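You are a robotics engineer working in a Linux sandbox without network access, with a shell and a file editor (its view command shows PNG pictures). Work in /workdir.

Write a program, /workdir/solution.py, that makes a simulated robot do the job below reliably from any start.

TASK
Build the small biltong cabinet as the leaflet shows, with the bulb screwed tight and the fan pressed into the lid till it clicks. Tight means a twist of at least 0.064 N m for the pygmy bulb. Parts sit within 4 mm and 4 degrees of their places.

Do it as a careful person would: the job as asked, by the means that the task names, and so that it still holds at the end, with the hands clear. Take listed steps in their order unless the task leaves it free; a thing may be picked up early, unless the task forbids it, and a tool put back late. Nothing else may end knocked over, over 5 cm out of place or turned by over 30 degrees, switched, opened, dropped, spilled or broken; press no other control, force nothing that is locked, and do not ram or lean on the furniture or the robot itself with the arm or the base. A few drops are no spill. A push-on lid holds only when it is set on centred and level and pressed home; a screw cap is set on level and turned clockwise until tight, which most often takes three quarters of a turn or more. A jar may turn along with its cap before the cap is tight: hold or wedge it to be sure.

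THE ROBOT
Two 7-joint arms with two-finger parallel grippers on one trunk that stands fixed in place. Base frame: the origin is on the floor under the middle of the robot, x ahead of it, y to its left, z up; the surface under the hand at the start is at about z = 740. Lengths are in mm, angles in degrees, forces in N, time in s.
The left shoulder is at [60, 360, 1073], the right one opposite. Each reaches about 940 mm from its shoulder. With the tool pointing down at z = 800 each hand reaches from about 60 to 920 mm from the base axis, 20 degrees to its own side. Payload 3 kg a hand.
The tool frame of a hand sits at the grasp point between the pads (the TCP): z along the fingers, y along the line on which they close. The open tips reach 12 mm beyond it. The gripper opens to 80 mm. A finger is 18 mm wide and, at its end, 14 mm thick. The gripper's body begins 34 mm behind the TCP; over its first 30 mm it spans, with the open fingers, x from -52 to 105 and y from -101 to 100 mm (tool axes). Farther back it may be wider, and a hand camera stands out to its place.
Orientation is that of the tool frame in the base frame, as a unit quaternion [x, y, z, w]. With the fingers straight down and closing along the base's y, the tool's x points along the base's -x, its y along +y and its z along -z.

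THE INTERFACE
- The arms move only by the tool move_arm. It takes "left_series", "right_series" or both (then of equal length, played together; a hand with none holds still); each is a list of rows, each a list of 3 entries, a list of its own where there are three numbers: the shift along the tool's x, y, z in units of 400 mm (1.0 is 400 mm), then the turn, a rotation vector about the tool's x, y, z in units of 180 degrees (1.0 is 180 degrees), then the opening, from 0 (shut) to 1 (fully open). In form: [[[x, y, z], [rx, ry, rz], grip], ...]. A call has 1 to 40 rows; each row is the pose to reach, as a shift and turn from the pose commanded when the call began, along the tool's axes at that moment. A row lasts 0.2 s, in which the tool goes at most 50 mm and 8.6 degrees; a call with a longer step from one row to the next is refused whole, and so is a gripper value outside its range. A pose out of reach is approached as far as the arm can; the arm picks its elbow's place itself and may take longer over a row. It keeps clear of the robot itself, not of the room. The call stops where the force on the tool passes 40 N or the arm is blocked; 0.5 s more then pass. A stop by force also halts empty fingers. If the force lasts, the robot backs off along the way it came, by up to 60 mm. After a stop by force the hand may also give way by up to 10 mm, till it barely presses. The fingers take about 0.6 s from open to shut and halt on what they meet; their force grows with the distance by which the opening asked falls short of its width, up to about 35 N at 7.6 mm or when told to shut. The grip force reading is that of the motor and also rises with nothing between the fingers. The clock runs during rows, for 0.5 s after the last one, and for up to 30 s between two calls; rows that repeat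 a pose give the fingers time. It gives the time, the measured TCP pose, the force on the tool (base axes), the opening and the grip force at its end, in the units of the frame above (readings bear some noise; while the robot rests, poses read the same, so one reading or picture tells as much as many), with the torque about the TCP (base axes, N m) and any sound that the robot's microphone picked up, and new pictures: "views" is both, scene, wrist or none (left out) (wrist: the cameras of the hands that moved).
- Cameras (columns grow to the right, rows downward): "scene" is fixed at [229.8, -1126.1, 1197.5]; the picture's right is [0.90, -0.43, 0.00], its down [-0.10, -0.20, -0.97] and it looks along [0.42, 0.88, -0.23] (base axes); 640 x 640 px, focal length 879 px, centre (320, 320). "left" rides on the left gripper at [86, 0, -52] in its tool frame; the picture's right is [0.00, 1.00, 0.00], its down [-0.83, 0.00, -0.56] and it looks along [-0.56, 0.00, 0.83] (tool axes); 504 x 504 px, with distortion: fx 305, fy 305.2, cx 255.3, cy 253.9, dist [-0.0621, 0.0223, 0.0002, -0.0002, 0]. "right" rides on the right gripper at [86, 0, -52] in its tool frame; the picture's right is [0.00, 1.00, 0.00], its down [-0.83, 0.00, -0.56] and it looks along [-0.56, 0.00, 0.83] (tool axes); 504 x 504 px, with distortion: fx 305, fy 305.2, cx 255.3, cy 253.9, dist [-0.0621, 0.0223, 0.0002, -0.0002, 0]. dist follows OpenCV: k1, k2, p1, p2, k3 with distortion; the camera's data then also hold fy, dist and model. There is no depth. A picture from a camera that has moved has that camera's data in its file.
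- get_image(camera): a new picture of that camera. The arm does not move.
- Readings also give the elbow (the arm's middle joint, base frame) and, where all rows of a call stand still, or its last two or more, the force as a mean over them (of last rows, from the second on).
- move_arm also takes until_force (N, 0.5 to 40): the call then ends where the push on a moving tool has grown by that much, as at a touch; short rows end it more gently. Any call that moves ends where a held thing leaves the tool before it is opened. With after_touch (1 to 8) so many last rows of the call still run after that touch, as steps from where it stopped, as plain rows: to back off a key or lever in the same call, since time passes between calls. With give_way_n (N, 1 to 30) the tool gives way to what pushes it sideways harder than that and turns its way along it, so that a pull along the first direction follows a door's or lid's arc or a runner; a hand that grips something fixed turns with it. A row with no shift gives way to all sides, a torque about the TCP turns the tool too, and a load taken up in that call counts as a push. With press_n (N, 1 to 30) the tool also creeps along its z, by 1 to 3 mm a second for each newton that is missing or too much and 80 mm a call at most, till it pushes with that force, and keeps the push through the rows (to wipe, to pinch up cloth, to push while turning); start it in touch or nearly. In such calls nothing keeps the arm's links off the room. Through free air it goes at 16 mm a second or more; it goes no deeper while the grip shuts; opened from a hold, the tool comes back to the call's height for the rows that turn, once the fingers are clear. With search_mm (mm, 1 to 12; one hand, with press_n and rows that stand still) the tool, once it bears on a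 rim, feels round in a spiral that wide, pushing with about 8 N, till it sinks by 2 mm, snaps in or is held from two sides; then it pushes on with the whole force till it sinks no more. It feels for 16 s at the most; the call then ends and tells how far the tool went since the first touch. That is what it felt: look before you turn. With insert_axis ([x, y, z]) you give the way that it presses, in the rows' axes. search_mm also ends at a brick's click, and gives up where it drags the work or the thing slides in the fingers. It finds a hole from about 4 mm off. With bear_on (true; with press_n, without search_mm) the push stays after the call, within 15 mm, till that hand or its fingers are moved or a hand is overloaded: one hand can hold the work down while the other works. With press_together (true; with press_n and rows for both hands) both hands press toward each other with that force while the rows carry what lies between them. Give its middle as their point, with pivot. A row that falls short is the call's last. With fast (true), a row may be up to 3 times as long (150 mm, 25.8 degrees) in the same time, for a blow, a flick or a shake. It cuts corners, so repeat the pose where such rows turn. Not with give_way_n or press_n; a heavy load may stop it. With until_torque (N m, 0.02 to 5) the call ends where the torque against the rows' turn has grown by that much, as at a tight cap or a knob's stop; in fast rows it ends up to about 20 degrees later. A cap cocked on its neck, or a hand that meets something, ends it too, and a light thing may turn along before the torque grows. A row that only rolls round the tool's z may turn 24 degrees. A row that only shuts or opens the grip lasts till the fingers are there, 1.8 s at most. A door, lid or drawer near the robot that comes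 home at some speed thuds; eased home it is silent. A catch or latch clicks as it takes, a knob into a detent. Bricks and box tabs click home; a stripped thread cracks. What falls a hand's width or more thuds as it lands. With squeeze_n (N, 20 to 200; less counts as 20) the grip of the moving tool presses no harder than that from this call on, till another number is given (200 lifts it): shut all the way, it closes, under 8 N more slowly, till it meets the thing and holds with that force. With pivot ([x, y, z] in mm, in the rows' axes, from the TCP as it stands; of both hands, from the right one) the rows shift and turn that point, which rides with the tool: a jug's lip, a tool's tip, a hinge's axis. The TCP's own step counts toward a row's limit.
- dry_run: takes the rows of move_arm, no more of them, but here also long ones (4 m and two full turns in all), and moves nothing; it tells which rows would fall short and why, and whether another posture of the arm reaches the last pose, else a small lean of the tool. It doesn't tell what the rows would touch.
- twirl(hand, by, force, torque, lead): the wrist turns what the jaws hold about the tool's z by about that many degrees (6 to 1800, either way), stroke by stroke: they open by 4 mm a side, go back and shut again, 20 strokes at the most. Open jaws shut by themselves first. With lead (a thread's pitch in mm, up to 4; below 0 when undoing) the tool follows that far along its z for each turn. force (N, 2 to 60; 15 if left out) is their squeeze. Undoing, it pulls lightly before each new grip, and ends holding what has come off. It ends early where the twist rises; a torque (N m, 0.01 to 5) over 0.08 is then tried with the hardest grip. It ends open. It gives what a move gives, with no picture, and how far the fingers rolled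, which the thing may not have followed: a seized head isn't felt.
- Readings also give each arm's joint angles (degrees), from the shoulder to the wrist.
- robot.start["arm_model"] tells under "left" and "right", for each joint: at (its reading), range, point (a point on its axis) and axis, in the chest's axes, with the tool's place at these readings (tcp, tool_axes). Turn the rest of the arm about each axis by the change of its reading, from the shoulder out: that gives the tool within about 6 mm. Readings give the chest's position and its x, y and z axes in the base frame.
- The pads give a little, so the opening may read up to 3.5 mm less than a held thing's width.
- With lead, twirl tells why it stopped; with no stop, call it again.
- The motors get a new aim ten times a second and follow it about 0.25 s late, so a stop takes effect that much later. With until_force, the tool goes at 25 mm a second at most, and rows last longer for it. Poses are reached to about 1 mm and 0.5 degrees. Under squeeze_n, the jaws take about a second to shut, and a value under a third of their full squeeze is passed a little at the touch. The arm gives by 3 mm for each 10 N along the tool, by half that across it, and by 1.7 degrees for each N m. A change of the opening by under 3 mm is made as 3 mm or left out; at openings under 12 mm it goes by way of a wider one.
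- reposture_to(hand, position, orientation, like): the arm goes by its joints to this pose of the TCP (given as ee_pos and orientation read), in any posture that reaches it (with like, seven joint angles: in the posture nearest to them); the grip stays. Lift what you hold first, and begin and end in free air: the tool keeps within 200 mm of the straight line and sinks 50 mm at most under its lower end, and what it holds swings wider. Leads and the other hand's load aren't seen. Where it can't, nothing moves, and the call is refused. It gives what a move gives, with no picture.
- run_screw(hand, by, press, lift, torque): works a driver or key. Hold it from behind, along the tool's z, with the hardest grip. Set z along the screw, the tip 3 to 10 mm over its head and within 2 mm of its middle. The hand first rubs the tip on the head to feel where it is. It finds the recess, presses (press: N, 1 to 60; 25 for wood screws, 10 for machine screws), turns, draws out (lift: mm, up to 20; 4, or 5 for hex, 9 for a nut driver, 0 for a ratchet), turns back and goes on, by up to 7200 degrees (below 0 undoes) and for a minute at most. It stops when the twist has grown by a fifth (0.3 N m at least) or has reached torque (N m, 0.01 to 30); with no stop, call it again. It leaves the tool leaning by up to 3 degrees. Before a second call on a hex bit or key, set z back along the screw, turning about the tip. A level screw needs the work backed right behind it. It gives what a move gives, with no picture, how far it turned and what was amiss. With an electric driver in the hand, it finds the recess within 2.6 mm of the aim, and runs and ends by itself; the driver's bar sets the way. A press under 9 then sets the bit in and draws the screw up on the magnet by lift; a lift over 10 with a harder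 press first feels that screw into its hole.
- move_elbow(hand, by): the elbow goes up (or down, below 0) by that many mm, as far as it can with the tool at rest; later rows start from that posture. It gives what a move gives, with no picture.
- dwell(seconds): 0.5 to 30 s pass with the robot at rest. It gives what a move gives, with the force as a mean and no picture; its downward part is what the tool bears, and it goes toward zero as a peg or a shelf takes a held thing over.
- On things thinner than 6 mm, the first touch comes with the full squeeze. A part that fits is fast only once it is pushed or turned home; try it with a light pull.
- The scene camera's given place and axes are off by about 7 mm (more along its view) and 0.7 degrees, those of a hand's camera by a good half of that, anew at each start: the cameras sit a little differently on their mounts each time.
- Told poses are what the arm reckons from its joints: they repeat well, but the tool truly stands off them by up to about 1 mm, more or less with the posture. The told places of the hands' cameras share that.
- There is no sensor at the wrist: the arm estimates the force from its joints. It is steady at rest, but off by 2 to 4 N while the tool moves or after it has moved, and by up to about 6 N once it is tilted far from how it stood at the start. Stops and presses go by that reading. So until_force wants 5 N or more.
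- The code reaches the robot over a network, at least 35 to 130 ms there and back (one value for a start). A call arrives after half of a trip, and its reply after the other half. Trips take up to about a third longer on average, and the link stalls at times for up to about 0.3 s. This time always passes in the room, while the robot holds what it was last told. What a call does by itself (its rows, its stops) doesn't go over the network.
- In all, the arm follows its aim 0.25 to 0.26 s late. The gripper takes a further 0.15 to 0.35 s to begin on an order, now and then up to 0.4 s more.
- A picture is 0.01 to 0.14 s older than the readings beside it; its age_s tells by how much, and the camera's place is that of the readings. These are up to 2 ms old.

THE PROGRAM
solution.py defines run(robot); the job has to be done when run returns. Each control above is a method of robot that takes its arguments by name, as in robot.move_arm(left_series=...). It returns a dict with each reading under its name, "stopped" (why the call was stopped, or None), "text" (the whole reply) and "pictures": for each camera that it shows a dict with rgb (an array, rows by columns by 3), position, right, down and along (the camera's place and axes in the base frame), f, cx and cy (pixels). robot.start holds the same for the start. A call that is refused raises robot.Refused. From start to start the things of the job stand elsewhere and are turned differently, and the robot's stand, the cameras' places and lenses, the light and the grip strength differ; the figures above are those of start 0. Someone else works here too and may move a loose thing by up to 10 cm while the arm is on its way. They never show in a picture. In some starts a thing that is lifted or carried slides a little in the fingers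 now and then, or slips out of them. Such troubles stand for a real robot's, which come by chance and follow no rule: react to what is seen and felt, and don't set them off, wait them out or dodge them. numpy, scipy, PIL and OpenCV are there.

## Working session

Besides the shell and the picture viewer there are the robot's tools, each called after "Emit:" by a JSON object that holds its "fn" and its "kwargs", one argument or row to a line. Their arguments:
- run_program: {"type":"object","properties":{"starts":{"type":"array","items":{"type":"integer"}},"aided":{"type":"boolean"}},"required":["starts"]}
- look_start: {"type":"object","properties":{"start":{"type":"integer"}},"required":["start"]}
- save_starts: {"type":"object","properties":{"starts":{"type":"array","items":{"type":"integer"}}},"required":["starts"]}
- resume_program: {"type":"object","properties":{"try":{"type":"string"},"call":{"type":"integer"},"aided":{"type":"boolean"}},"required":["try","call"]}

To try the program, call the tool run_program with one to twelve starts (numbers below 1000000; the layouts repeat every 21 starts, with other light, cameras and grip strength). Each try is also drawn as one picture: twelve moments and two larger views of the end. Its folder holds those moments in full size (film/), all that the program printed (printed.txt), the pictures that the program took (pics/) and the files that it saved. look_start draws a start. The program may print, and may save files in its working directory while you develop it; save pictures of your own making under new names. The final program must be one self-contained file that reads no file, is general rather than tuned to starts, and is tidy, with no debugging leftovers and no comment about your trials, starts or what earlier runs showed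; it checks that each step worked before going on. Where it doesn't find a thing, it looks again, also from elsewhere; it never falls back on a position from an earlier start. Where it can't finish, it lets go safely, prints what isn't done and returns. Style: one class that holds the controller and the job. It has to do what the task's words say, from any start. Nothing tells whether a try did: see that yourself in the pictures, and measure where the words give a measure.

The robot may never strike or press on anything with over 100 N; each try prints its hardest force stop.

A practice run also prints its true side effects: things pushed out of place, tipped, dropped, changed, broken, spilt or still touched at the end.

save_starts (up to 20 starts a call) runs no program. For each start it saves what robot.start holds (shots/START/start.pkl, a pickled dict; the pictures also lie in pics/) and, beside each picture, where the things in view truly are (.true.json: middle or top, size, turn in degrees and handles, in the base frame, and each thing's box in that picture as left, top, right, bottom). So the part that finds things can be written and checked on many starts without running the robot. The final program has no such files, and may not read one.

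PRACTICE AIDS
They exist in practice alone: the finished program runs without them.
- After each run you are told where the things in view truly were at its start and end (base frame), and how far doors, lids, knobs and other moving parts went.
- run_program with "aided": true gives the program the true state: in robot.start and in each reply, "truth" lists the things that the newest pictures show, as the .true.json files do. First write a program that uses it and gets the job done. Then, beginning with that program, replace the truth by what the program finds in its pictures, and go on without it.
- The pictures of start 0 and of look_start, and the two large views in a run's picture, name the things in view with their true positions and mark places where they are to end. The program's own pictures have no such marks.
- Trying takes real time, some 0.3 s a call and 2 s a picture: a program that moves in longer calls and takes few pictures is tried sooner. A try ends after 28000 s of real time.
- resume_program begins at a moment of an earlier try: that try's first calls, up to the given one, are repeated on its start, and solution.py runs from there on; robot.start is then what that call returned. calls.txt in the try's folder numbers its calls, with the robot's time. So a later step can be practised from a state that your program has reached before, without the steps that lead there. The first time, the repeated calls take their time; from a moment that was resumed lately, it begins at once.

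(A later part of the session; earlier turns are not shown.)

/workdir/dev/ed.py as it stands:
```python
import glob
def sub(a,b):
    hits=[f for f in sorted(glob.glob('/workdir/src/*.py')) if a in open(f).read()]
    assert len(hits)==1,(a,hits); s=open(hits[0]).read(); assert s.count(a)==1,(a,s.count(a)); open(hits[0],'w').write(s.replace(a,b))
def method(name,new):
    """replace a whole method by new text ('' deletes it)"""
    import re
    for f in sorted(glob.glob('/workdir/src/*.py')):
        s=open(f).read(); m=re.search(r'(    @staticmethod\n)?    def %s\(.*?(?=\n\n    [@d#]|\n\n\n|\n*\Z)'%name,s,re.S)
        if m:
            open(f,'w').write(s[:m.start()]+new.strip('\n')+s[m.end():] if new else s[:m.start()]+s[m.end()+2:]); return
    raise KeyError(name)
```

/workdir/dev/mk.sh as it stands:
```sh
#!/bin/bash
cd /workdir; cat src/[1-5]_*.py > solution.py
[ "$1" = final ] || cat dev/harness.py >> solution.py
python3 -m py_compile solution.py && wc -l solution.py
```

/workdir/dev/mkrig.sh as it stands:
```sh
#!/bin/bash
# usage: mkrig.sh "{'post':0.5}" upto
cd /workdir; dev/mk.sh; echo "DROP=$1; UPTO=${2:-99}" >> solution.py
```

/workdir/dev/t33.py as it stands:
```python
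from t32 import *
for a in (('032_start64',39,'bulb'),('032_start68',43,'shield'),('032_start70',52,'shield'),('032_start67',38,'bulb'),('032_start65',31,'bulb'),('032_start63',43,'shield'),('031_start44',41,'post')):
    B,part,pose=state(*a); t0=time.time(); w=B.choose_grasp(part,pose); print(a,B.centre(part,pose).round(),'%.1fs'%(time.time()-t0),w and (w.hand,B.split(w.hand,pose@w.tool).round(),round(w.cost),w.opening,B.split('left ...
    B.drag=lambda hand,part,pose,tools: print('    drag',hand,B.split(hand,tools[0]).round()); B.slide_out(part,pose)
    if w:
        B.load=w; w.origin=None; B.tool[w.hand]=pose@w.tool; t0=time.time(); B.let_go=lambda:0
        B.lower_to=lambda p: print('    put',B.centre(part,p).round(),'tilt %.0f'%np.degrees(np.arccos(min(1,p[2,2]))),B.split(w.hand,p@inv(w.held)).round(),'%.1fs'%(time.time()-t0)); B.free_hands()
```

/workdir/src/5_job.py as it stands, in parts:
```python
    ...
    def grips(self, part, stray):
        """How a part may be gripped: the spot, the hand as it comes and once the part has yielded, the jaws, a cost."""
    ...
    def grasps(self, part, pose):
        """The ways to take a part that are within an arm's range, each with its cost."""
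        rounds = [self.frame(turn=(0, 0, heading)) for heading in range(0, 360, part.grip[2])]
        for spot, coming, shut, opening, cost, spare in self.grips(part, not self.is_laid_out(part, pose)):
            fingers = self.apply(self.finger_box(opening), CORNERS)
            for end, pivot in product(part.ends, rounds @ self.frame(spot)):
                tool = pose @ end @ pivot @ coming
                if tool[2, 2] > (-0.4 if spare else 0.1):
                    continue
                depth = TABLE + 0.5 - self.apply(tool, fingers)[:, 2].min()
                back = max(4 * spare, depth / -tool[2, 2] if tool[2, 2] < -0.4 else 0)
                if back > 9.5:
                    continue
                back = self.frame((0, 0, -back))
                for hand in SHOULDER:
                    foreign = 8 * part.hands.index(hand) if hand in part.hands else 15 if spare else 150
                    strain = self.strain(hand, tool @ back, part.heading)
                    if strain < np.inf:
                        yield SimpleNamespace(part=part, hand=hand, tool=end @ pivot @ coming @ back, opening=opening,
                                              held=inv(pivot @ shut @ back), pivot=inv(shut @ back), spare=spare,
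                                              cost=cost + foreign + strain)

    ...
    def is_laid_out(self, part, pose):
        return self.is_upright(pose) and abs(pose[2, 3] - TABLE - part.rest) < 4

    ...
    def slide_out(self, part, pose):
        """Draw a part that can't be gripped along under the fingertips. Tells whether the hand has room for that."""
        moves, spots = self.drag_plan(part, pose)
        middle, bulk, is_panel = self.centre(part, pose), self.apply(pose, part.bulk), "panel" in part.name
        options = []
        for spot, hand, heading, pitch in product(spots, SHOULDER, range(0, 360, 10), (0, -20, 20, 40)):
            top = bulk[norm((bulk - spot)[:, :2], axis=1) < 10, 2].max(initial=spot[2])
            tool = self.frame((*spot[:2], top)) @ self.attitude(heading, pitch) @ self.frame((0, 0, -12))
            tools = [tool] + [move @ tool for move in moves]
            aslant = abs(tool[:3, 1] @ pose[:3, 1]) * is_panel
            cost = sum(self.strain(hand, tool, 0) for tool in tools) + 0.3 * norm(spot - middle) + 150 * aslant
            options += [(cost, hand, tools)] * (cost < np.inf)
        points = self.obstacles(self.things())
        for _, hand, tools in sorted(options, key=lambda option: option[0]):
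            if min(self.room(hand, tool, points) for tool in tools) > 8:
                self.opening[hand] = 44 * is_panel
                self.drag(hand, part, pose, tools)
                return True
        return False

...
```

```bash
cd /workdir/dev; cat > p10.py <<'E'
from ed import *
sub("""            options += [(cost, hand, tools)] * (cost < np.inf)
""","""            if cost < np.inf:
                options.append((cost, hand, tools))
""")
sub("self.grips(part, not self.is_laid_out(part, pose))","self.grips(part, not self.is_laid_out(part, pose))")
E
python3 p10.py; python3 t33.py; cat harness.py
```

```text
('032_start64', 39, 'bulb') [853.  80. 754.] 0.1s None way out [-49.  75.   0.]
    drag left [ 849.   80.  779.   -0.  -20. -180.]
('032_start68', 43, 'shield') [875. 108. 769.] 0.4s ('left', array([ 857.,  110.,  772.,   -3.,  -22., -187.]), 118, np.float64(65.2), array([-110.,    0.])) way out [-77.  21.   0.]
    drag left [871. 109. 808.  -7. -19. -20.]
    put [575. -30. 768.] tilt 90 [ 560.  -21.  772.  -10.  -17. -210.] 5.4s
('032_start70', 52, 'shield') [913.  41. 769.] 0.4s None way out [-84.  31.   0.]
    drag left [887.  50. 806. -26. -31. -40.]
('032_start67', 38, 'bulb') [640.  33. 753.] 0.3s None way out [-59. -37.   0.]
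    drag left [640.  33. 779.   0.   0. -30.]
('032_start65', 31, 'bulb') [721.  61. 754.] 0.2s ('right', array([726.,  53., 758.,   5.,  -8., -53.]), 113, np.float64(35.5), array([-89., -16.])) way out [-6.  8.  0.]
    drag left [721.  61. 779.   0.   0. -20.]
    put [575. -30. 753.] tilt 90 [582. -24. 757.  -0.   0.  40.] 0.4s
('032_start63', 43, 'shield') [649. -52. 781.] 1.1s ('left', array([ 647.,  -65.,  792.,  -18.,    3., -100.]), 122, np.float64(65.2), array([-100.,    0.])) way out [ 1. 20.  0.]
    drag right [649. -52. 829.   0.   0.  30.]
    put [575. -90. 768.] tilt 90 [ 564.  -77.  772.   -8.   -6. -230.] 5.9s
('031_start44', 41, 'post') [813. 228. 751.] 0.3s ('left', array([746., 229., 754.,   1.,  -0.,  -0.]), 81, np.float64(29.2), array([-90.,   0.])) way out [10. -0.  0.]
    drag left [813. 228. 773.   0.   0. -10.]
    put [755. 150. 837.] tilt 0 [ 754.  146.  905.   85.  -31. -110.] 0.5s


# ---------------- dev harness
import pickle, time, traceback, sys, builtins
np.set_printoptions(precision=1, suppress=True, linewidth=220)
NAMES={'cabinet base':'base','pygmy bulb':'bulb','slotted drip shield':'shield','grooved post':'post','notched end panel':'end panel','clear wide panel':'clear panel','hanging rod':'rod','cabinet lid':'lid','blue fan':'fan'}
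def log(*a): builtins.print(*a,file=open('log.txt','a'))
def print(*a):
    log(*a)
    if not str(a[0]).startswith('Setback'): builtins.print(*a)
DROP={}; UPTO=99; RNG=np.random.default_rng()
RANGE={'base':230,'bulb':260,'shield':380,'fan':280,'post':330,'end panel':560,'clear panel':660,'rod':520,'lid':600}
class Spy:
    def __init__(s, r): s.r=r; s.start=r.start; s.Refused=r.Refused; s.n=0; s.truth=None; s.t=0; s.B=None; s.inhand=None; s.fuse=None; s.verbose=0; s.dry=0
    def __getattr__(s, k):
        def f(**kw):
            if k=='dry_run':
                rep=s.r.dry_run(**kw); s.n+=1; s.dry+=1; return rep
            L=s.B and s.B.load; cut=False
            if L and k=='move_arm' and s.fuse is not None and L.hand+'_series' in kw:
                rows=kw[L.hand+'_series']; P=np.array([[0,0,0]]+[r[0] for r in rows])*400; d=np.cumsum(norm(np.diff(P,axis=0),axis=1))
                if d[-1]<s.fuse: s.fuse-=d[-1]
                else:
                    i=max(0,int(np.argmax(d>=s.fuse))-1); rows=(rows+[rows[-1]]*3)[:min(40,i+4)]; s.fuse=None; cut=True
                    kw=dict(kw); kw[L.hand+'_series']=[[a,b,min(1,(L.part.jaws[0]+10)/80) if j>=i else g] for j,(a,b,g) in enumerate(rows)]
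            rep=getattr(s.r,k)(**kw); s.n+=1; s.t=rep.get('t',s.t)
            if cut: rep=dict(rep,stopped='(rig) the held thing left the tool')
            if k=='get_image': s.truth=rep.get('truth')
            else:
                h='left' if 'left_series' in kw or kw.get('hand')=='left' else 'right'
                if rep.get('heard'): log(f'   [{s.n}] t={s.t:.0f} HEARD',rep['heard'])
                if rep['stopped'] and 'as much as was asked' not in rep['stopped'] and 'twist' not in rep['stopped']: log(f'   [{s.n}] t={s.t:.0f} STOP',rep['stopped'][:120],rep[h+'_ee_pos'],rep[h+'_gripper_width'],rep[h+'_joint angles'] if 'blocked' in rep['stopped'] else '')
                if kw.get('press_n',0) and len(kw[h+'_series'])>3: log('   drag',s.B.tool[h][:3,3],'->',rep[h+'_ee_pos'],rep[h+'_ft_force'],s.B.split(h,s.B.tool[h])[3:])
                if k=='twirl': log('   twirl',rep.get('fingers rolled'),rep[h+'_ee_pos'],(rep['stopped'] or '')[-30:])
                s.last=rep
                if k=='reposture_to': log(f'   [{s.n}] REPOSTURE',s.B.joints[h],'->',rep[h+'_joint angles'])
                if (k=='move_arm' and not rep['stopped'] and norm((s.B.tool[h]@np.r_[np.array(kw[h+'_series'][-1][0])*400,1])[:3]-rep[h+'_ee_pos'])>4 and not kw.get('press_n')): log(f'   [{s.n}] SHORT',k,rep[h+'_ee_pos'],rep[h+'_joint angles'],rep['text'][:s.verbose].replace('\n',' '))
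            L=s.B and s.B.load
            if L and k!='get_image' and 'left the tool' in str(rep['stopped']):
                s.r.dwell(seconds=1); s.n+=1
                for cam in('scene',L.hand):
                    r2=s.r.get_image(camera=cam); s.n+=1
                    cv2.imwrite(f'drop{s.n}_{cam}.png',r2['pictures'][cam]['rgb'][:,:,::-1])
                    log('   FELL',L.part.name,'from',L.origin[:3,3],'bottom',s.B.load_pose()[2,3].round(),[(t['centre'],t['tilt']) for t in r2.get('truth',[]) if NAMES.get(t['name'])==L.part.name and all(norm(s.B.centre(p,P)-t['centre'])>15 for p,P in s.B.things() if p is L.part)],cam)
            elif L and rep.get('truth') and k!='get_image':
                T=s.B.frame(rep[L.hand+'_ee_pos'],Rotation.from_quat(rep[L.hand+'_orientation']).as_rotvec(degrees=True))
                tr=[t for t in rep['truth'] if NAMES.get(t['name'])==L.part.name]
                if tr:
                    t=min(tr,key=lambda t:norm(s.B.centre(L.part,T@L.held)-t['centre'])); c=s.B.apply(inv(T),t['centre'])
                    if not hasattr(L,'c'): L.c=c
                    if norm(c-L.c)>3: log(f"   [{s.n}] t={s.t:.0f} DRIFT {L.part.name}",c-L.c,'tilt',t['tilt'],'at',t['centre'],'tcp',T[:3,3],'w',rep[L.hand+'_gripper_width']); L.c=c
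            return rep
        return f
class Dev(CabinetBuilder):
    nv=0
    def look(s, hand):
        v=super().look(hand); s.nv+=1; v.id=s.nv; v.truth=s.robot.truth
        cv2.imwrite(f'v{v.id:03d}.png', v.rgb.astype(np.uint8)[:,:,::-1])
        pickle.dump(dict({k:x for k,x in vars(v).items() if k not in('rgb','chroma')},grey=s.grey[hand],mount_error=dict(s.mount_error),width=dict(s.width),loose=[(p.name,P) for p,P in s.loose],built=[(p.name,P) for p,P in s.built],cabinet=s.cabinet,load=s.load and dict(vars(s.load),part=s.load.part.name),call=s.robot.n,mounts=s.mounts,greys=s.grey,opening=s.opening,racks=[(next(p.name for p in s.parts.values() if p.rack is r),P) for r,P in s.racks],lost=s.lost),open(f'v{v.id:03d}.pkl','wb'))
        return v
    def vs(s, view, part, pose):
        n={'post top':'post'}.get(part.name,part.name)
        tr=[t for t in view.truth or [] if NAMES.get(t['name'])==n]
        if not tr: return ''
        zc={'base':28.5,'lid':16,'shield':38.5}.get(n,part.box[2,3]); c=s.apply(pose,(0,0,zc))
        t=min(tr,key=lambda t:norm(c-t['centre']))
        return f"err {c-t['centre']} tilt {t['tilt']}"+(f" dyaw {s.wrapped(s.yaw_of(pose)-t['yaw'],90):.1f}" if part.symmetry else '')
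    def fit(s, views, part, pose, spread, pivot=None, slack=3):
        P,q=super().fit(views,part,pose,spread,pivot,slack); view=views[-1]
        who=sys._getframe(1).f_code.co_name
        if who=='attune': log('   pads q%.2f'%q,(P-pose)[:3,3]); return P,q
        if who=='fit_resting': who=sys._getframe(2).f_code.co_name
        pv=pose if pivot is None else pivot; d=inv(pv)@P@inv(pose)@pv
        pickle.dump((view.id,who,part.name,pose,spread,pivot,P,q),open('fits.pkl','ab'))
        if who=='see_load': s.qs.append(round(q,2))
        elif who not in('scan','search','<listcomp>','see_loose','search_fallen','fit_free','<genexpr>'): log(f'   v{view.id} {who} {part.name} q{q:.2f} at {P[:3,3]} d {d[:3,3]} {s.turn_of(d)}',s.vs(view,part,P))
        return P,q
    def see_load(s, view):
        s.qs=[]; L=s.load; h=L.held
        try: return super().see_load(view)
        finally: d=inv(L.pivot)@L.held@inv(h)@L.pivot; log(f'   v{view.id} see_load {L.part.name} q',*s.qs,f'd {d[:3,3]} {s.turn_of(d)}',s.vs(view,L.part,view.tool@L.held))
    def see_loose(s, view, part, pose):
        P,q=super().see_loose(view,part,pose); log(f'   v{view.id} see_loose {part.name} q{q:.2f} at {P[:3,3]} d {(P-pose)[:3,3]} {s.turn_of(inv(pose)@P)}',s.vs(view,part,P)); return P,q
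    def scan(s, views, parts):
        n=len(s.loose); super().scan(views,parts); log(f'   v{s.nv} scan:',*[f'{p.name}({P[0,3]:.0f},{P[1,3]:.0f},{P[2,3]:.0f})' for p,P in s.loose[n:]])
    def choose_grasp(s, part, pose, *a):
        w=super().choose_grasp(part,pose,*a)
        if w: st=s.split(w.hand,pose@w.tool); log(f'   grasp {part.name} {w.hand} {st} cost {w.cost:.0f} over {s.overreach(w.hand,pose@w.tool):.0f} dry {s.robot.dry}',*(['REGRIP',inv(w.held)[:3,3],s.split('left',inv(w.held))[3:5]] if w.spare else []))
        else: log('   no grasp',part.name,pose[:3,3])
        return w
    def sink(s, seat, height, force, step=1.5):
        h=super().sink(seat,height,force,step)
        if step<4 or h: log(f'   sink to {height:.1f} F{force}: {s.height_over(seat):.1f}',h,(inv(seat)@s.load_pose())[:2,3],s.robot.last[s.load.hand+'_ft_force'])
        return h
    def set_jaws(s, hand, opening, **k):
        super().set_jaws(hand,opening,**k); log(f'   [{s.robot.n}] t={s.robot.t:.0f} jaws {opening} -> {s.width[hand]}',s.tool[hand][:3,3])
    def line_up(s, seat):
        n=s.robot.n; super().line_up(seat); d=inv(seat)@s.load_pose(); log(f'   lined up in {s.robot.n-n}',d[:3,3].round(2).tolist(),s.turn_of(d).round(2).tolist())
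    def calibrate(s, hand):
        super().calibrate(hand); m=s.mount_error[hand]; log('   mount',hand,m[:3,3].round(2).tolist(),s.turn_of(m).round(2).tolist(),'cab',s.cabinet[:3,3],round(s.yaw_of(s.cabinet),2))
    def tell(s, part, P): return f'({s.centre(part,P).round().astype(int)}|{np.degrees(np.arccos(np.clip(P[2,2],-1,1))):.0f})'.replace(' ',',')
    def search_fallen(s, views, part, floor):
        t0=time.time(); H=super().search_fallen(views,part,floor); s.lastview=views[-1]
        log(f'   v{s.nv} search_fallen {part.name} {time.time()-t0:.0f}s',*[f'{q:.2f}{s.tell(part,P)}' for P,q in sorted(H,key=lambda h:-h[1])[:4]],'truth',{(*t['centre'],t['tilt']) for v in views for t in v.truth or [] if NAMES.get(t['name'])==part.name and t['tilt']>3}); return H
    def fit_free(s, views, part, pose):
        P,q=super().fit_free(views,part,pose); s.qs=getattr(s,'qs',[])+[round(q,2)]; s.lastview=views[-1]; return P,q
    def confirm(s, part, guess):
        s.qs=[]; r=super().confirm(part,guess); log(f'   v{s.nv} confirm {s.tell(part,guess)} q',*s.qs,r[0]>max(0.53,0.9*part.sure),s.tell(part,r[1]),s.vs(s.lastview,part,r[1])); return r
    def slide_out(s, part, pose):
        r=super().slide_out(part,pose); log(f'   [{s.robot.n}] t={s.robot.t:.0f} slid',s.tell(part,pose),'->',s.tell(part,s.lost[part.name]),r); return r
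    def has_swung(s):
        r=super().has_swung()
        if r: log('   SWUNG')
        return r
    def lower_to(s, place):
        L=s.load; log(f'   lower_to {L.part.name} {s.tell(L.part,place)} tool',s.split(L.hand,place@inv(L.held)).round()); return super().lower_to(place)
    def pick(s, way, pose):
        n=way.part.name; s.robot.fuse=None
        if RNG.random()<DROP.get(n,0)*(1 if s.fresh else 0.0): s.robot.fuse=RNG.uniform(10,RANGE[n]+250*(n=='fan' and len(s.built)>10)); log('   FUSE',n,round(s.robot.fuse))
        r=super().pick(way,pose); s.fresh=s.fresh and not r
        if not r: log('   pick failed')
        return r
    def engages(s, seat): s.robot.fuse=None; return super().engages(seat)
    def install(s, part, place):
        if len(s.built)>=UPTO: raise LookupError('END OF TEST')
        return super().install(part,place)
    def attempt(s, action, *a):
        s.fresh=True
        log(f'== [{s.robot.n}] t={s.robot.t:.0f} real={time.time()-T0:.0f}',action.__name__,a and getattr(a[0],'name',a[0]),'J',*[np.round(j[:3]).astype(int) for j in s.joints.values()])
        return super().attempt(action,*a)
def run(robot):
    global T0; T0=time.time()
    try:
        R=Spy(robot); R.B=Dev(R); R.B.build()
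    except Exception: print(traceback.format_exc()[-600:])
def A(x):
    if isinstance(x,tuple): return np.array(x[1])
    if isinstance(x,dict): return {k:A(v) for k,v in x.items()}
    if isinstance(x,list): return [A(v) for v in x]
    return x
def restore(robot):
    global T0; T0=time.time(); R=Spy(robot); st=dict(robot.start)
    if not st.get('pictures') or len(st['pictures'])<3: st['pictures']={h:robot.get_image(camera=h)['pictures'][h] for h in SHOULDER}
    R.start=st; B=R.B=Dev(R)
    if 'STATE' in globals():
        d=A(STATE); B.mount_error=d['mount_error']; B.grey={h:np.float32(g) for h,g in d['greys'].items()}; B.mounts=d['mounts']; B.cabinet=d['cabinet']; B.opening=d['opening']
        B.loose=[(B.parts[n],P) for n,P in d['loose']]; B.built=[(B.parts[n],P) for n,P in d['built']]
        B.load=d['load'] and SimpleNamespace(**dict(d['load'],part=B.parts[d['load']['part']]))
        if hasattr(B,'racks'): B.racks=[(B.parts[n].rack,P) for n,P in d['racks']] if d['racks'] else [(p.rack,P) for p,P in B.loose if p.rest]+[(B.parts['post'].rack,B.frame((x,y,746))) for x in (738,802) for y in (353,417)]; B.lost=d.get('lost') or {}
    return B
```

```bash
cd /workdir; dev/mkrig.sh "{'bulb':0.7,'shield':0.7,'fan':0.7,'post':0.55}" 7; cd dev; python3 smoke.py q 0 2>&1 | tail -3; ls ../runs | tail -3
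```

```text
1703 solution.py
    between_supports end panel 16 [ 598.   140.  1050.5   -0.    -0.    90. ]
The cabinet is built.
0 419 2930 80 over 2 roll 138 12s base:l-9/0/c0 shield:r205/42/c27 fan:r29/0/c0 rod:r90/0/c76 rod:r90/0/c73 lid:r195/21/c12 fan:r20/0/c0
032_start68
032_start69
032_start70
```

Emit:
{"fn": "run_program", "kwargs": {
  "starts": [63,64,65,66,67,68,69,70],
  "aided": true
}}

```text
start 63: the program ran to its end; ended at 1190 s after 563 calls; force stops 0; side effects: none; picture: runs/033_start63/film.png
truly, at the start (base frame, mm): cabinet base middle [822.0, 193.0, 768.0], turned -79.0 degrees; grooved post middle [738.0, 417.0, 843.0], turned -90.0 degrees; grooved post middle [738.0, 353.0, 843.0], turned -90.0 degrees; grooved post middle [802.0, 417.0, 843.0], turned -90.0 degrees; grooved post middle [802.0, 353.0, 843.0], turned -90.0 degrees; clear wide panel middle [810.0, 555.0, 832.0], turned -90.0 degrees; notched end panel middle [690.0, 555.0, 832.0], turned -90.0 degrees; clear wide panel middle [870.0, 555.0, 832.0], turned -90.0 degrees; notched end panel middle [750.0, 555.0, 832.0], turned -90.0 degrees; hanging rod middle [660.0, -150.0, 764.0], turned -90.0 degrees; hanging rod middle [694.0, -150.0, 764.0], turned -90.0 degrees; hanging rod middle [730.0, -150.0, 764.0], turned -90.0 degrees; slotted drip shield middle [867.0, 5.0, 778.0], turned -105.0 degrees; cabinet lid middle [883.0, -187.0, 756.0], turned -95.0 degrees; pygmy bulb middle [670.0, 15.0, 771.0], turned -90.0 degrees; blue fan middle [746.0, -2.0, 756.0], turned -81.0 degrees
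truly, at the end (base frame, mm): 
Stopped, as END OF TEST. Not done: end panel, end panel, clear panel, clear panel, rod, rod, rod, lid, fan.

start 64: the program ran to its end; ended at 1087 s after 501 calls; force stops 0; side effects: none; picture: runs/033_start64/film.png
truly, at the start (base frame, mm): cabinet base middle [742.0, 207.0, 768.0], turned -97.0 degrees; grooved post middle [738.0, 417.0, 843.0], turned -90.0 degrees; grooved post middle [738.0, 353.0, 843.0], turned -90.0 degrees; grooved post middle [802.0, 417.0, 843.0], turned -90.0 degrees; grooved post middle [802.0, 353.0, 843.0], turned -90.0 degrees; clear wide panel middle [810.0, 555.0, 832.0], turned -90.0 degrees; notched end panel middle [690.0, 555.0, 832.0], turned -90.0 degrees; clear wide panel middle [870.0, 555.0, 832.0], turned -90.0 degrees; notched end panel middle [750.0, 555.0, 832.0], turned -90.0 degrees; hanging rod middle [660.0, -150.0, 764.0], turned -90.0 degrees; hanging rod middle [694.0, -150.0, 764.0], turned -90.0 degrees; hanging rod middle [730.0, -150.0, 764.0], turned -90.0 degrees; slotted drip shield middle [891.0, 120.0, 778.0], turned -118.0 degrees; cabinet lid middle [848.0, -145.0, 756.0], turned -94.0 degrees; pygmy bulb middle [670.0, 15.0, 771.0], turned -90.0 degrees; blue fan middle [746.0, 22.0, 756.0], turned -65.0 degrees
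truly, at the end (base frame, mm): cabinet base middle [599.0, 160.0, 768.0], turned -90.0 degrees; grooved post middle [659.0, 245.0, 847.0], turned -90.0 degrees; grooved post middle [658.0, 74.0, 847.0], turned -90.0 degrees; grooved post middle [539.0, 245.0, 847.0], turned 0.0 degrees; grooved post middle [539.0, 75.0, 847.0], turned 90.0 degrees; clear wide panel middle [810.0, 555.0, 832.0], turned -90.0 degrees; notched end panel middle [690.0, 555.0, 832.0], turned -90.0 degrees; clear wide panel middle [870.0, 555.0, 832.0], turned -90.0 degrees; notched end panel middle [750.0, 555.0, 832.0], turned -90.0 degrees; hanging rod middle [660.0, -150.0, 764.0], turned -90.0 degrees; hanging rod middle [694.0, -150.0, 764.0], turned -90.0 degrees; hanging rod middle [730.0, -150.0, 764.0], turned -90.0 degrees; slotted drip shield middle [599.0, 160.0, 813.0], turned -118.0 degrees; cabinet lid middle [848.0, -145.0, 756.0], turned -94.0 degrees; blue fan middle [558.0, -149.0, 756.0], turned -54.0 degrees; clear lamp glass middle [650.0, 810.0, 785.0], turned -90.0 degrees
Stopped, as END OF TEST. Not done: end panel, end panel, clear panel, clear panel, rod, rod, rod, lid, fan.

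start 65: the program ran to its end; ended at 1112 s after 508 calls; force stops 0; side effects: none; picture: runs/033_start65/film.png
truly, at the start (base frame, mm): cabinet base middle [754.0, 204.0, 768.0], turned -95.0 degrees; grooved post middle [738.0, 417.0, 843.0], turned -90.0 degrees; grooved post middle [738.0, 353.0, 843.0], turned -90.0 degrees; grooved post middle [802.0, 417.0, 843.0], turned -90.0 degrees; grooved post middle [802.0, 353.0, 843.0], turned -90.0 degrees; clear wide panel middle [810.0, 555.0, 832.0], turned -90.0 degrees; notched end panel middle [690.0, 555.0, 832.0], turned -90.0 degrees; clear wide panel middle [870.0, 555.0, 832.0], turned -90.0 degrees; notched end panel middle [750.0, 555.0, 832.0], turned -90.0 degrees; hanging rod middle [660.0, -150.0, 764.0], turned -90.0 degrees; hanging rod middle [694.0, -150.0, 764.0], turned -90.0 degrees; hanging rod middle [730.0, -150.0, 764.0], turned -90.0 degrees; slotted drip shield middle [854.0, 9.0, 778.0], turned -85.0 degrees; cabinet lid middle [857.0, -169.0, 756.0], turned -88.0 degrees; pygmy bulb middle [670.0, 15.0, 771.0], turned -90.0 degrees; blue fan middle [772.0, 42.0, 756.0], turned -82.0 degrees
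truly, at the end (base frame, mm): cabinet base middle [597.0, 158.0, 768.0], turned -90.0 degrees; grooved post middle [658.0, 243.0, 847.0], turned -90.0 degrees; grooved post middle [656.0, 73.0, 847.0], turned -90.0 degrees; grooved post middle [802.0, 417.0, 843.0], turned -90.0 degrees; grooved post middle [760.0, 167.0, 750.0], turned 119.0 degrees; clear wide panel middle [810.0, 555.0, 832.0], turned -90.0 degrees; notched end panel middle [690.0, 555.0, 832.0], turned -90.0 degrees; clear wide panel middle [870.0, 555.0, 832.0], turned -90.0 degrees; notched end panel middle [750.0, 555.0, 832.0], turned -90.0 degrees; hanging rod middle [660.0, -150.0, 764.0], turned -90.0 degrees; hanging rod middle [694.0, -150.0, 764.0], turned -90.0 degrees; hanging rod middle [730.0, -150.0, 764.0], turned -90.0 degrees; slotted drip shield middle [596.0, 159.0, 813.0], turned -70.0 degrees; cabinet lid middle [857.0, -169.0, 756.0], turned -88.0 degrees; blue fan middle [560.0, -150.0, 756.0], turned -115.0 degrees
Stopped, as the post can't be reached. Not done: post, post, end panel, end panel, clear panel, clear panel, rod, rod, rod, lid, fan.

start 66: the program ran to its end; ended at 1882 s after 902 calls; force stops 0; side effects: bb post3 on the floor; picture: runs/033_start66/film.png
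truly, at the start (base frame, mm): cabinet base middle [787.0, 185.0, 768.0], turned -101.0 degrees; grooved post middle [738.0, 417.0, 843.0], turned -90.0 degrees; grooved post middle [738.0, 353.0, 843.0], turned -90.0 degrees; grooved post middle [802.0, 417.0, 843.0], turned -90.0 degrees; grooved post middle [802.0, 353.0, 843.0], turned -90.0 degrees; clear wide panel middle [810.0, 555.0, 832.0], turned -90.0 degrees; notched end panel middle [690.0, 555.0, 832.0], turned -90.0 degrees; clear wide panel middle [870.0, 555.0, 832.0], turned -90.0 degrees; notched end panel middle [750.0, 555.0, 832.0], turned -90.0 degrees; hanging rod middle [660.0, -150.0, 764.0], turned -90.0 degrees; hanging rod middle [694.0, -150.0, 764.0], turned -90.0 degrees; hanging rod middle [730.0, -150.0, 764.0], turned -90.0 degrees; slotted drip shield middle [837.0, 5.0, 778.0], turned -95.0 degrees; cabinet lid middle [854.0, -158.0, 756.0], turned -88.0 degrees; pygmy bulb middle [670.0, 15.0, 771.0], turned -90.0 degrees; blue fan middle [741.0, 17.0, 756.0], turned -95.0 degrees
truly, at the end (base frame, mm): cabinet base middle [599.0, 161.0, 768.0], turned -91.0 degrees; grooved post middle [661.0, 245.0, 847.0], turned -91.0 degrees; grooved post middle [658.0, 75.0, 847.0], turned 179.0 degrees; grooved post middle [538.0, 77.0, 847.0], turned -91.0 degrees; grooved post middle [384.0, 391.0, 10.0], turned 83.0 degrees; clear wide panel middle [810.0, 555.0, 832.0], turned -90.0 degrees; notched end panel middle [690.0, 555.0, 832.0], turned -90.0 degrees; clear wide panel middle [870.0, 555.0, 832.0], turned -90.0 degrees; notched end panel middle [750.0, 555.0, 832.0], turned -90.0 degrees; hanging rod middle [658.0, -161.0, 764.0], turned -90.0 degrees; hanging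 rod middle [694.0, -152.0, 764.0], turned -90.0 degrees; hanging rod middle [732.0, -154.0, 764.0], turned -90.0 degrees; slotted drip shield middle [599.0, 161.0, 813.0], turned -86.0 degrees; cabinet lid middle [854.0, -158.0, 756.0], turned -88.0 degrees; blue fan middle [558.0, -150.0, 756.0], turned 0.0 degrees; clear lamp glass middle [650.0, 810.0, 785.0], turned -90.0 degrees
Stopped, as no post is to be seen. Not done: post, end panel, end panel, clear panel, clear panel, rod, rod, rod, lid, fan.

start 67: the program ran to its end; ended at 1256 s after 580 calls; force stops 0; side effects: none; picture: runs/033_start67/film.png
truly, at the start (base frame, mm): cabinet base middle [764.0, 183.0, 768.0], turned -87.0 degrees; grooved post middle [738.0, 417.0, 843.0], turned -90.0 degrees; grooved post middle [738.0, 353.0, 843.0], turned -90.0 degrees; grooved post middle [802.0, 417.0, 843.0], turned -90.0 degrees; grooved post middle [802.0, 353.0, 843.0], turned -90.0 degrees; clear wide panel middle [810.0, 555.0, 832.0], turned -90.0 degrees; notched end panel middle [690.0, 555.0, 832.0], turned -90.0 degrees; clear wide panel middle [870.0, 555.0, 832.0], turned -90.0 degrees; notched end panel middle [750.0, 555.0, 832.0], turned -90.0 degrees; hanging rod middle [660.0, -150.0, 764.0], turned -90.0 degrees; hanging rod middle [694.0, -150.0, 764.0], turned -90.0 degrees; hanging rod middle [730.0, -150.0, 764.0], turned -90.0 degrees; slotted drip shield middle [885.0, 15.0, 778.0], turned -86.0 degrees; cabinet lid middle [856.0, -172.0, 756.0], turned -87.0 degrees; pygmy bulb middle [670.0, 15.0, 771.0], turned -90.0 degrees; blue fan middle [737.0, 28.0, 756.0], turned -88.0 degrees
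truly, at the end (base frame, mm): cabinet base middle [598.0, 161.0, 768.0], turned -91.0 degrees; grooved post middle [657.0, 75.0, 847.0], turned 179.0 degrees; grooved post middle [864.0, 112.0, 750.0], turned -171.0 degrees; grooved post middle [537.0, 76.0, 847.0], turned -91.0 degrees; grooved post middle [659.0, 245.0, 847.0], turned -1.0 degrees; clear wide panel middle [810.0, 555.0, 832.0], turned -90.0 degrees; notched end panel middle [690.0, 555.0, 832.0], turned -90.0 degrees; clear wide panel middle [870.0, 555.0, 832.0], turned -90.0 degrees; notched end panel middle [750.0, 555.0, 832.0], turned -90.0 degrees; hanging rod middle [660.0, -150.0, 764.0], turned -90.0 degrees; hanging rod middle [694.0, -150.0, 764.0], turned -90.0 degrees; hanging rod middle [730.0, -150.0, 764.0], turned -90.0 degrees; slotted drip shield middle [597.0, 161.0, 813.0], turned -89.0 degrees; cabinet lid middle [856.0, -172.0, 756.0], turned -87.0 degrees; blue fan middle [559.0, -151.0, 756.0], turned -98.0 degrees; clear lamp glass middle [650.0, 810.0, 785.0], turned -90.0 degrees
Stopped, as the post can't be reached. Not done: post, end panel, end panel, clear panel, clear panel, rod, rod, rod, lid, fan.

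start 68: the program ran to its end; ended at 830 s after 399 calls; force stops 0; side effects: none; picture: runs/033_start68/film.png
truly, at the start (base frame, mm): cabinet base middle [821.0, 187.0, 768.0], turned -102.0 degrees; grooved post middle [738.0, 417.0, 843.0], turned -90.0 degrees; grooved post middle [738.0, 353.0, 843.0], turned -90.0 degrees; grooved post middle [802.0, 417.0, 843.0], turned -90.0 degrees; grooved post middle [802.0, 353.0, 843.0], turned -90.0 degrees; clear wide panel middle [810.0, 555.0, 832.0], turned -90.0 degrees; notched end panel middle [690.0, 555.0, 832.0], turned -90.0 degrees; clear wide panel middle [870.0, 555.0, 832.0], turned -90.0 degrees; notched end panel middle [750.0, 555.0, 832.0], turned -90.0 degrees; hanging rod middle [660.0, -150.0, 764.0], turned -90.0 degrees; hanging rod middle [694.0, -150.0, 764.0], turned -90.0 degrees; hanging rod middle [730.0, -150.0, 764.0], turned -90.0 degrees; slotted drip shield middle [844.0, 19.0, 778.0], turned -84.0 degrees; cabinet lid middle [863.0, -152.0, 756.0], turned -77.0 degrees; pygmy bulb middle [670.0, 15.0, 771.0], turned -90.0 degrees; blue fan middle [747.0, 11.0, 756.0], turned -83.0 degrees
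truly, at the end (base frame, mm): cabinet base middle [597.0, 159.0, 768.0], turned -90.0 degrees; grooved post middle [656.0, 244.0, 847.0], turned -90.0 degrees; grooved post middle [656.0, 74.0, 847.0], turned -90.0 degrees; grooved post middle [536.0, 244.0, 847.0], turned 180.0 degrees; grooved post middle [537.0, 74.0, 847.0], turned -90.0 degrees; clear wide panel middle [810.0, 555.0, 832.0], turned -90.0 degrees; notched end panel middle [690.0, 555.0, 832.0], turned -90.0 degrees; clear wide panel middle [870.0, 555.0, 832.0], turned -90.0 degrees; notched end panel middle [750.0, 555.0, 832.0], turned -90.0 degrees; hanging rod middle [660.0, -150.0, 764.0], turned -90.0 degrees; hanging rod middle [694.0, -150.0, 764.0], turned -90.0 degrees; hanging rod middle [730.0, -150.0, 764.0], turned -90.0 degrees; slotted drip shield middle [597.0, 159.0, 813.0], turned -74.0 degrees; cabinet lid middle [863.0, -152.0, 756.0], turned -77.0 degrees; blue fan middle [560.0, -150.0, 756.0], turned -93.0 degrees; clear lamp glass middle [650.0, 810.0, 785.0], turned -90.0 degrees
Stopped, as END OF TEST. Not done: end panel, end panel, clear panel, clear panel, rod, rod, rod, lid, fan.

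start 69: the program ran to its end; ended at 1106 s after 522 calls; force stops 0; side effects: none; picture: runs/033_start69/film.png
truly, at the start (base frame, mm): cabinet base middle [794.0, 180.0, 768.0], turned -97.0 degrees; grooved post middle [738.0, 417.0, 843.0], turned -90.0 degrees; grooved post middle [738.0, 353.0, 843.0], turned -90.0 degrees; grooved post middle [802.0, 417.0, 843.0], turned -90.0 degrees; grooved post middle [802.0, 353.0, 843.0], turned -90.0 degrees; clear wide panel middle [810.0, 555.0, 832.0], turned -90.0 degrees; notched end panel middle [690.0, 555.0, 832.0], turned -90.0 degrees; clear wide panel middle [870.0, 555.0, 832.0], turned -90.0 degrees; notched end panel middle [750.0, 555.0, 832.0], turned -90.0 degrees; hanging rod middle [660.0, -150.0, 764.0], turned -90.0 degrees; hanging rod middle [694.0, -150.0, 764.0], turned -90.0 degrees; hanging rod middle [730.0, -150.0, 764.0], turned -90.0 degrees; slotted drip shield middle [873.0, -29.0, 778.0], turned -75.0 degrees; cabinet lid middle [856.0, -198.0, 756.0], turned -92.0 degrees; pygmy bulb middle [670.0, 15.0, 771.0], turned -90.0 degrees; blue fan middle [789.0, -23.0, 756.0], turned -102.0 degrees
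truly, at the end (base frame, mm): cabinet base middle [596.0, 158.0, 768.0], turned -92.0 degrees; grooved post middle [658.0, 241.0, 847.0], turned -92.0 degrees; grooved post middle [654.0, 71.0, 847.0], turned -92.0 degrees; grooved post middle [843.0, 500.0, 758.0], turned -90.0 degrees; grooved post middle [802.0, 353.0, 843.0], turned -90.0 degrees; clear wide panel middle [807.0, 555.0, 832.0], turned -90.0 degrees; notched end panel middle [690.0, 555.0, 832.0], turned -90.0 degrees; clear wide panel middle [873.0, 555.0, 832.0], turned -90.0 degrees; notched end panel middle [750.0, 555.0, 832.0], turned -90.0 degrees; hanging rod middle [660.0, -150.0, 764.0], turned -90.0 degrees; hanging rod middle [694.0, -150.0, 764.0], turned -90.0 degrees; hanging rod middle [730.0, -150.0, 764.0], turned -90.0 degrees; slotted drip shield middle [596.0, 157.0, 813.0], turned -57.0 degrees; cabinet lid middle [856.0, -198.0, 756.0], turned -92.0 degrees; blue fan middle [559.0, -152.0, 756.0], turned -102.0 degrees; clear lamp glass middle [650.0, 810.0, 785.0], turned -90.0 degrees
Stopped, as the post can't be reached. Not done: post, post, end panel, end panel, clear panel, clear panel, rod, rod, rod, lid, fan.

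start 70: the program ran to its end; ended at 1065 s after 487 calls; force stops 0; side effects: none; picture: runs/033_start70/film.png
truly, at the start (base frame, mm): cabinet base middle [812.0, 190.0, 768.0], turned -77.0 degrees; grooved post middle [738.0, 417.0, 843.0], turned -90.0 degrees; grooved post middle [738.0, 353.0, 843.0], turned -90.0 degrees; grooved post middle [802.0, 417.0, 843.0], turned -90.0 degrees; grooved post middle [802.0, 353.0, 843.0], turned -90.0 degrees; clear wide panel middle [810.0, 555.0, 832.0], turned -90.0 degrees; notched end panel middle [690.0, 555.0, 832.0], turned -90.0 degrees; clear wide panel middle [870.0, 555.0, 832.0], turned -90.0 degrees; notched end panel middle [750.0, 555.0, 832.0], turned -90.0 degrees; hanging rod middle [660.0, -150.0, 764.0], turned -90.0 degrees; hanging rod middle [694.0, -150.0, 764.0], turned -90.0 degrees; hanging rod middle [730.0, -150.0, 764.0], turned -90.0 degrees; slotted drip shield middle [860.0, -17.0, 778.0], turned -98.0 degrees; cabinet lid middle [876.0, -179.0, 756.0], turned -90.0 degrees; pygmy bulb middle [670.0, 15.0, 771.0], turned -90.0 degrees; blue fan middle [645.0, 109.0, 756.0], turned -68.0 degrees
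truly, at the end (base frame, mm): cabinet base middle [600.0, 159.0, 768.0], turned -92.0 degrees; grooved post middle [658.0, 72.0, 847.0], turned -1.0 degrees; grooved post middle [662.0, 242.0, 848.0], turned -92.0 degrees; grooved post middle [811.0, 417.0, 844.0], turned -90.0 degrees; grooved post middle [767.0, 147.0, 750.0], turned -91.0 degrees; clear wide panel middle [810.0, 555.0, 832.0], turned -90.0 degrees; clear wide panel middle [870.0, 555.0, 832.0], turned -90.0 degrees; notched end panel middle [750.0, 555.0, 832.0], turned -90.0 degrees; hanging rod middle [660.0, -150.0, 764.0], turned -90.0 degrees; hanging rod middle [694.0, -150.0, 764.0], turned -90.0 degrees; hanging rod middle [730.0, -150.0, 764.0], turned -90.0 degrees; slotted drip shield middle [600.0, 159.0, 813.0], turned -79.0 degrees; cabinet lid middle [876.0, -179.0, 756.0], turned -90.0 degrees; blue fan middle [559.0, -150.0, 756.0], turned 11.0 degrees
Stopped, as the post can't be reached. Not done: post, post, end panel, end panel, clear panel, clear panel, rod, rod, rod, lid, fan.
```

```bash
cd /workdir; python3 dev/drops.py 033 520
```

```text
## 033_start63 Stopped, as END OF TEST. Not done: end panel, end panel, clear panel, 
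   bulb : Gr0/c4 f133 FELL z809 (626,106,789,90) v31c([620,117,783]|0)0.39F v34c([603,169,785]|37)0.51F v42c([626,106,789]|90)0.68T Gr1/c95R put([575,-30,753]|90)0 v49c([574,-29,753]|91)0.70T Gr22/c70R put([598,161,819]|0)70 Gr0/c0
   clear_site 150 : Gr0/c0 f269 put([,560,-150,,756]|0)0 FELL z804 (590,-124,756,0) v65c([,590,-124,,755]|1)0.85T Gr1/c1 put([,560,-150,,756]|0)0
   post : Gl0/c13 f103 FELL z810 (744,191,750,90) v75c([743,191,750]|90)0.67T Gl1/c89R put([575,360,838]|0)90 Gl0/c0
   post : Gl0/c13 f104 FELL z811 (546,396,750,90) v86c([546,395,750]|90)0.71T Gl1/c84R put([575,360,837]|0)90 Gl0/c1
## 033_start64    [501] REPOSTURE [-54.1, -22.6, 62.2, 127.7, 22.3, 64.8, -4.0] -> [-
   post : Gl0/c13 REALSLIP FELL z810 (705,237,838,0) [174] REPOSTURE [-11 v41c([705,238,837]|0)0.72T Gl0/c1
   post : Gl0/c13 f308 FELL z811 (712,257,838,0) v54c([712,257,838]|0)0.69T Gl20/c46R put([755,240,837]|0)20 Gl0/c18
   post : Gl0/c0 f251 FELL z810 (658,288,836,18) [356] REPOSTURE [-54 v66c([659,274,867]|20)0.44F v69c([658,288,837]|18)0.58T nograsp drag v75c([657,288,835]|18)0.58T nograsp drag [417] REPOSTURE [-82 v81c([658,288,835]|18)0.59T nograsp drag [450] REPOSTURE [-79 v87c([658,318,837]|0)0.63T Gl0/c21
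## 033_start65 Stopped, as the post can't be reached. Not done: post, post, end panel
   bulb : Gr0/c4 f123 FELL z808 (619,77,789,90) v31c([604,169,785]|37)0.42F v34c([596,152,781]|27)0.55F v37c([607,,86,785]|31)0.37F v45c([,851,-167,,765]|38)0.41F v53c([619,,76,788]|91)0.65T Gr1/c92R put([575,-30,753]|90)0 v60c([576,-28,753]|91)0.73T Gr12/c68R put([599,160,819]|0)80 Gr0/c0
   shield : Gr36/c19 f301 FELL z828 (667,116,813,0) v72c([668,116,810]|1)0.76T Gr1/c0
   clear_site 150 : Gr9/c17 f248 put([,560,-150,,756]|0)9 FELL z803 (554,-83,756,180) v84c([554,-83,755]|0)0.82T Gr0/c0 put([,560,-150,,756]|0)0
   post : Gl0/c22 f129 FELL z811 (802,417,843,0),(760,167,750,90) v100c([760,167,749]|90)0.60T nograsp drag
## 033_start66 Stopped, as no post is to be seen. Not done: post, end panel, end pane
   clear_site 150 : Gr0/c0 f150 put([,560,-150,,756]|0)0 FELL z804 (582,-50,763,90) v40c([582,-49,763]|91)0.81T Gr1/c76R put([575,-90,767]|45)45 v48c([571,-60,756]|1)0.85T Gr0/c1 put([,560,-150,,756]|0)0
   post : Gl0/c13 f252 FELL z810 (800,81,750,90) v58c([801,,82,749]|90)0.76T Gl0/c78R put([755,120,837]|0)90 Gl0/c0
   post : Gl0/c0 f36 FELL z746 (802,353,844,0) v75c([802,353,839]|0)0.65T Gl0/c0 f289 FELL z809 (384,391,10,90) [439] REPOSTURE [-48 v82c([544,,63,873]|13)0.16F v90c([,727,-147,,751]|90)0.27F v93c([,699,-147,,753]|91)0.35F v96c([,693,-154,,753]|92)0.37F v104c([,677,-175,,748]|82)0.15F v107c([,733,-147,,769]|100)0.30F v110c([,693,-169,,744]|104)0.18F v116c([,674,-149,,781]|92)0.26F nograsp drag v122c([,658,-164,,784]|76)0.35F v125c([,702,-148,,753]|72)0.24F v128c([,668,-152,,760]|63)0.24F v136c([,662,-166,,753]|91)0.36F v139c
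## 033_start67 Stopped, as the post can't be reached. Not done: post, end panel, end 
   bulb : Gr0/c7 f56 FELL z784 (670,14,772,3) v31c([670,,16,771]|0)0.87T Gr1/c7
   shield : Gl42/c45 f83 FELL z780 (844,38,778,0) v42c([844,,38,776]|1)0.85T Gl22/c19
   post : Gl0/c13 f163 FELL z811 (721,173,750,90),(802,417,843,0) [255] REPOSTURE [-10 v56c([719,173,748]|90)0.71T Gl0/c104R put([755,,90,838]|0)90 STOP stopped in row 10 (left hand): the arm was blocke STOP stopped in row 3 (left hand): the arm was blocked !the hand met something on its way. Gl0/c13 [370] REPOSTURE [87. !the post is not where it was put. v71c([759,,65,767]|78)0.67T Gl2/c72R put([755,120,837]|0)80 Gl0/c0
   post : Gl0/c22 f178 FELL z810 (864,112,750,90),(802,417,843,0),(713,287,837,0) v82c([712,286,836]|0)0.71T Gl1/c3
   post : v97c([862,111,748]|90)0.68T nograsp drag
## 033_start68 Stopped, as END OF TEST. Not done: end panel, end panel, clear panel, 
   bulb : Gr0/c4 f18 FELL z744 (670,15,772,0) v31c([670,,14,771]|0)0.84T Gr0/c6
   post : Gl0/c13 f302 FELL z781 (657,244,847,0) [252] REPOSTURE [-65 v52c([657,244,847]|0)0.76T Gl0/c1
   post : Gl0/c1 f288 FELL z810 (626,303,838,0) [341] REPOSTURE [-50 v65c([627,303,834]|0)0.71T Gl20/c55R put([575,330,838]|0)20 Gl0/c1
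## 033_start69 Stopped, as the post can't be reached. Not done: post, post, end panel
   bulb : Gr0/c4 f159 FELL z808 (633,92,802,0) v31c([634,,92,802]|1)0.77T Gr0/c0
   post : Gl0/c13 f34 FELL z746 (738,353,843,0) v48c([738,352,838]|0)0.71T Gl0/c15
   post : Gl0/c14 f106 FELL z810 (566,401,750,90) v58c([567,400,749]|90)0.74T Gl40/c72R put([605,390,838]|0)50 Gl0/c1 [336] REPOSTURE [-10
   post : Gl0/c13 f71 FELL z810 (843,500,758,85) v69c([862,500,746]|89)0.37F v72c([835,436,764]|105)0.22F v75c([816,447,807]|81)0.26F v83c([814,422,798]|39)0.13F v91c([658,218,857]|2)0.27F v94c([,674,-132,,802]|34)0.17F v100c([,696,-151,,774]|92)0.36F nograsp drag
## 033_start70 Stopped, as the post can't be reached. Not done: post, post, end panel
   clear_site 40 : Gr9/c7 f25 FELL z740 (644,109,756,0) v13c([644,108,751]|2)0.85T Gr1/c9 f161 put([,560,-150,,756]|0)0 FELL z827 (626,35,756,0) v21c([628,,37,754]|1)0.80T Gr21/c17 put([,560,-150,,756]|0)21 !something is in the way of the fan. put([627,,35,756]|0)21 Gr21/c18 pick failed Gr0/c11 pick failed Gr0/c1 put([,560,-150,,756]|0)0
   post : Gl0/c13 f147 REALSLIP FELL z746 (739,353,844,0) v63c([739,354,839]|0)0.73T Gl0/c14 f115 FELL z810 (773,397,865,23),(811,417,844,7) v70c([773,398,865]|23)0.63T nograsp drag v76c([774,398,866]|22)0.63T nograsp drag [396] REPOSTURE [-59 v82c([738,397,869]|0)0.73T Gl0/c18
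   post : Gl0/c13 f313 FELL z811 (811,417,844,7),(767,147,750,90) v95c([768,149,751]|90)0.68T nograsp drag
```

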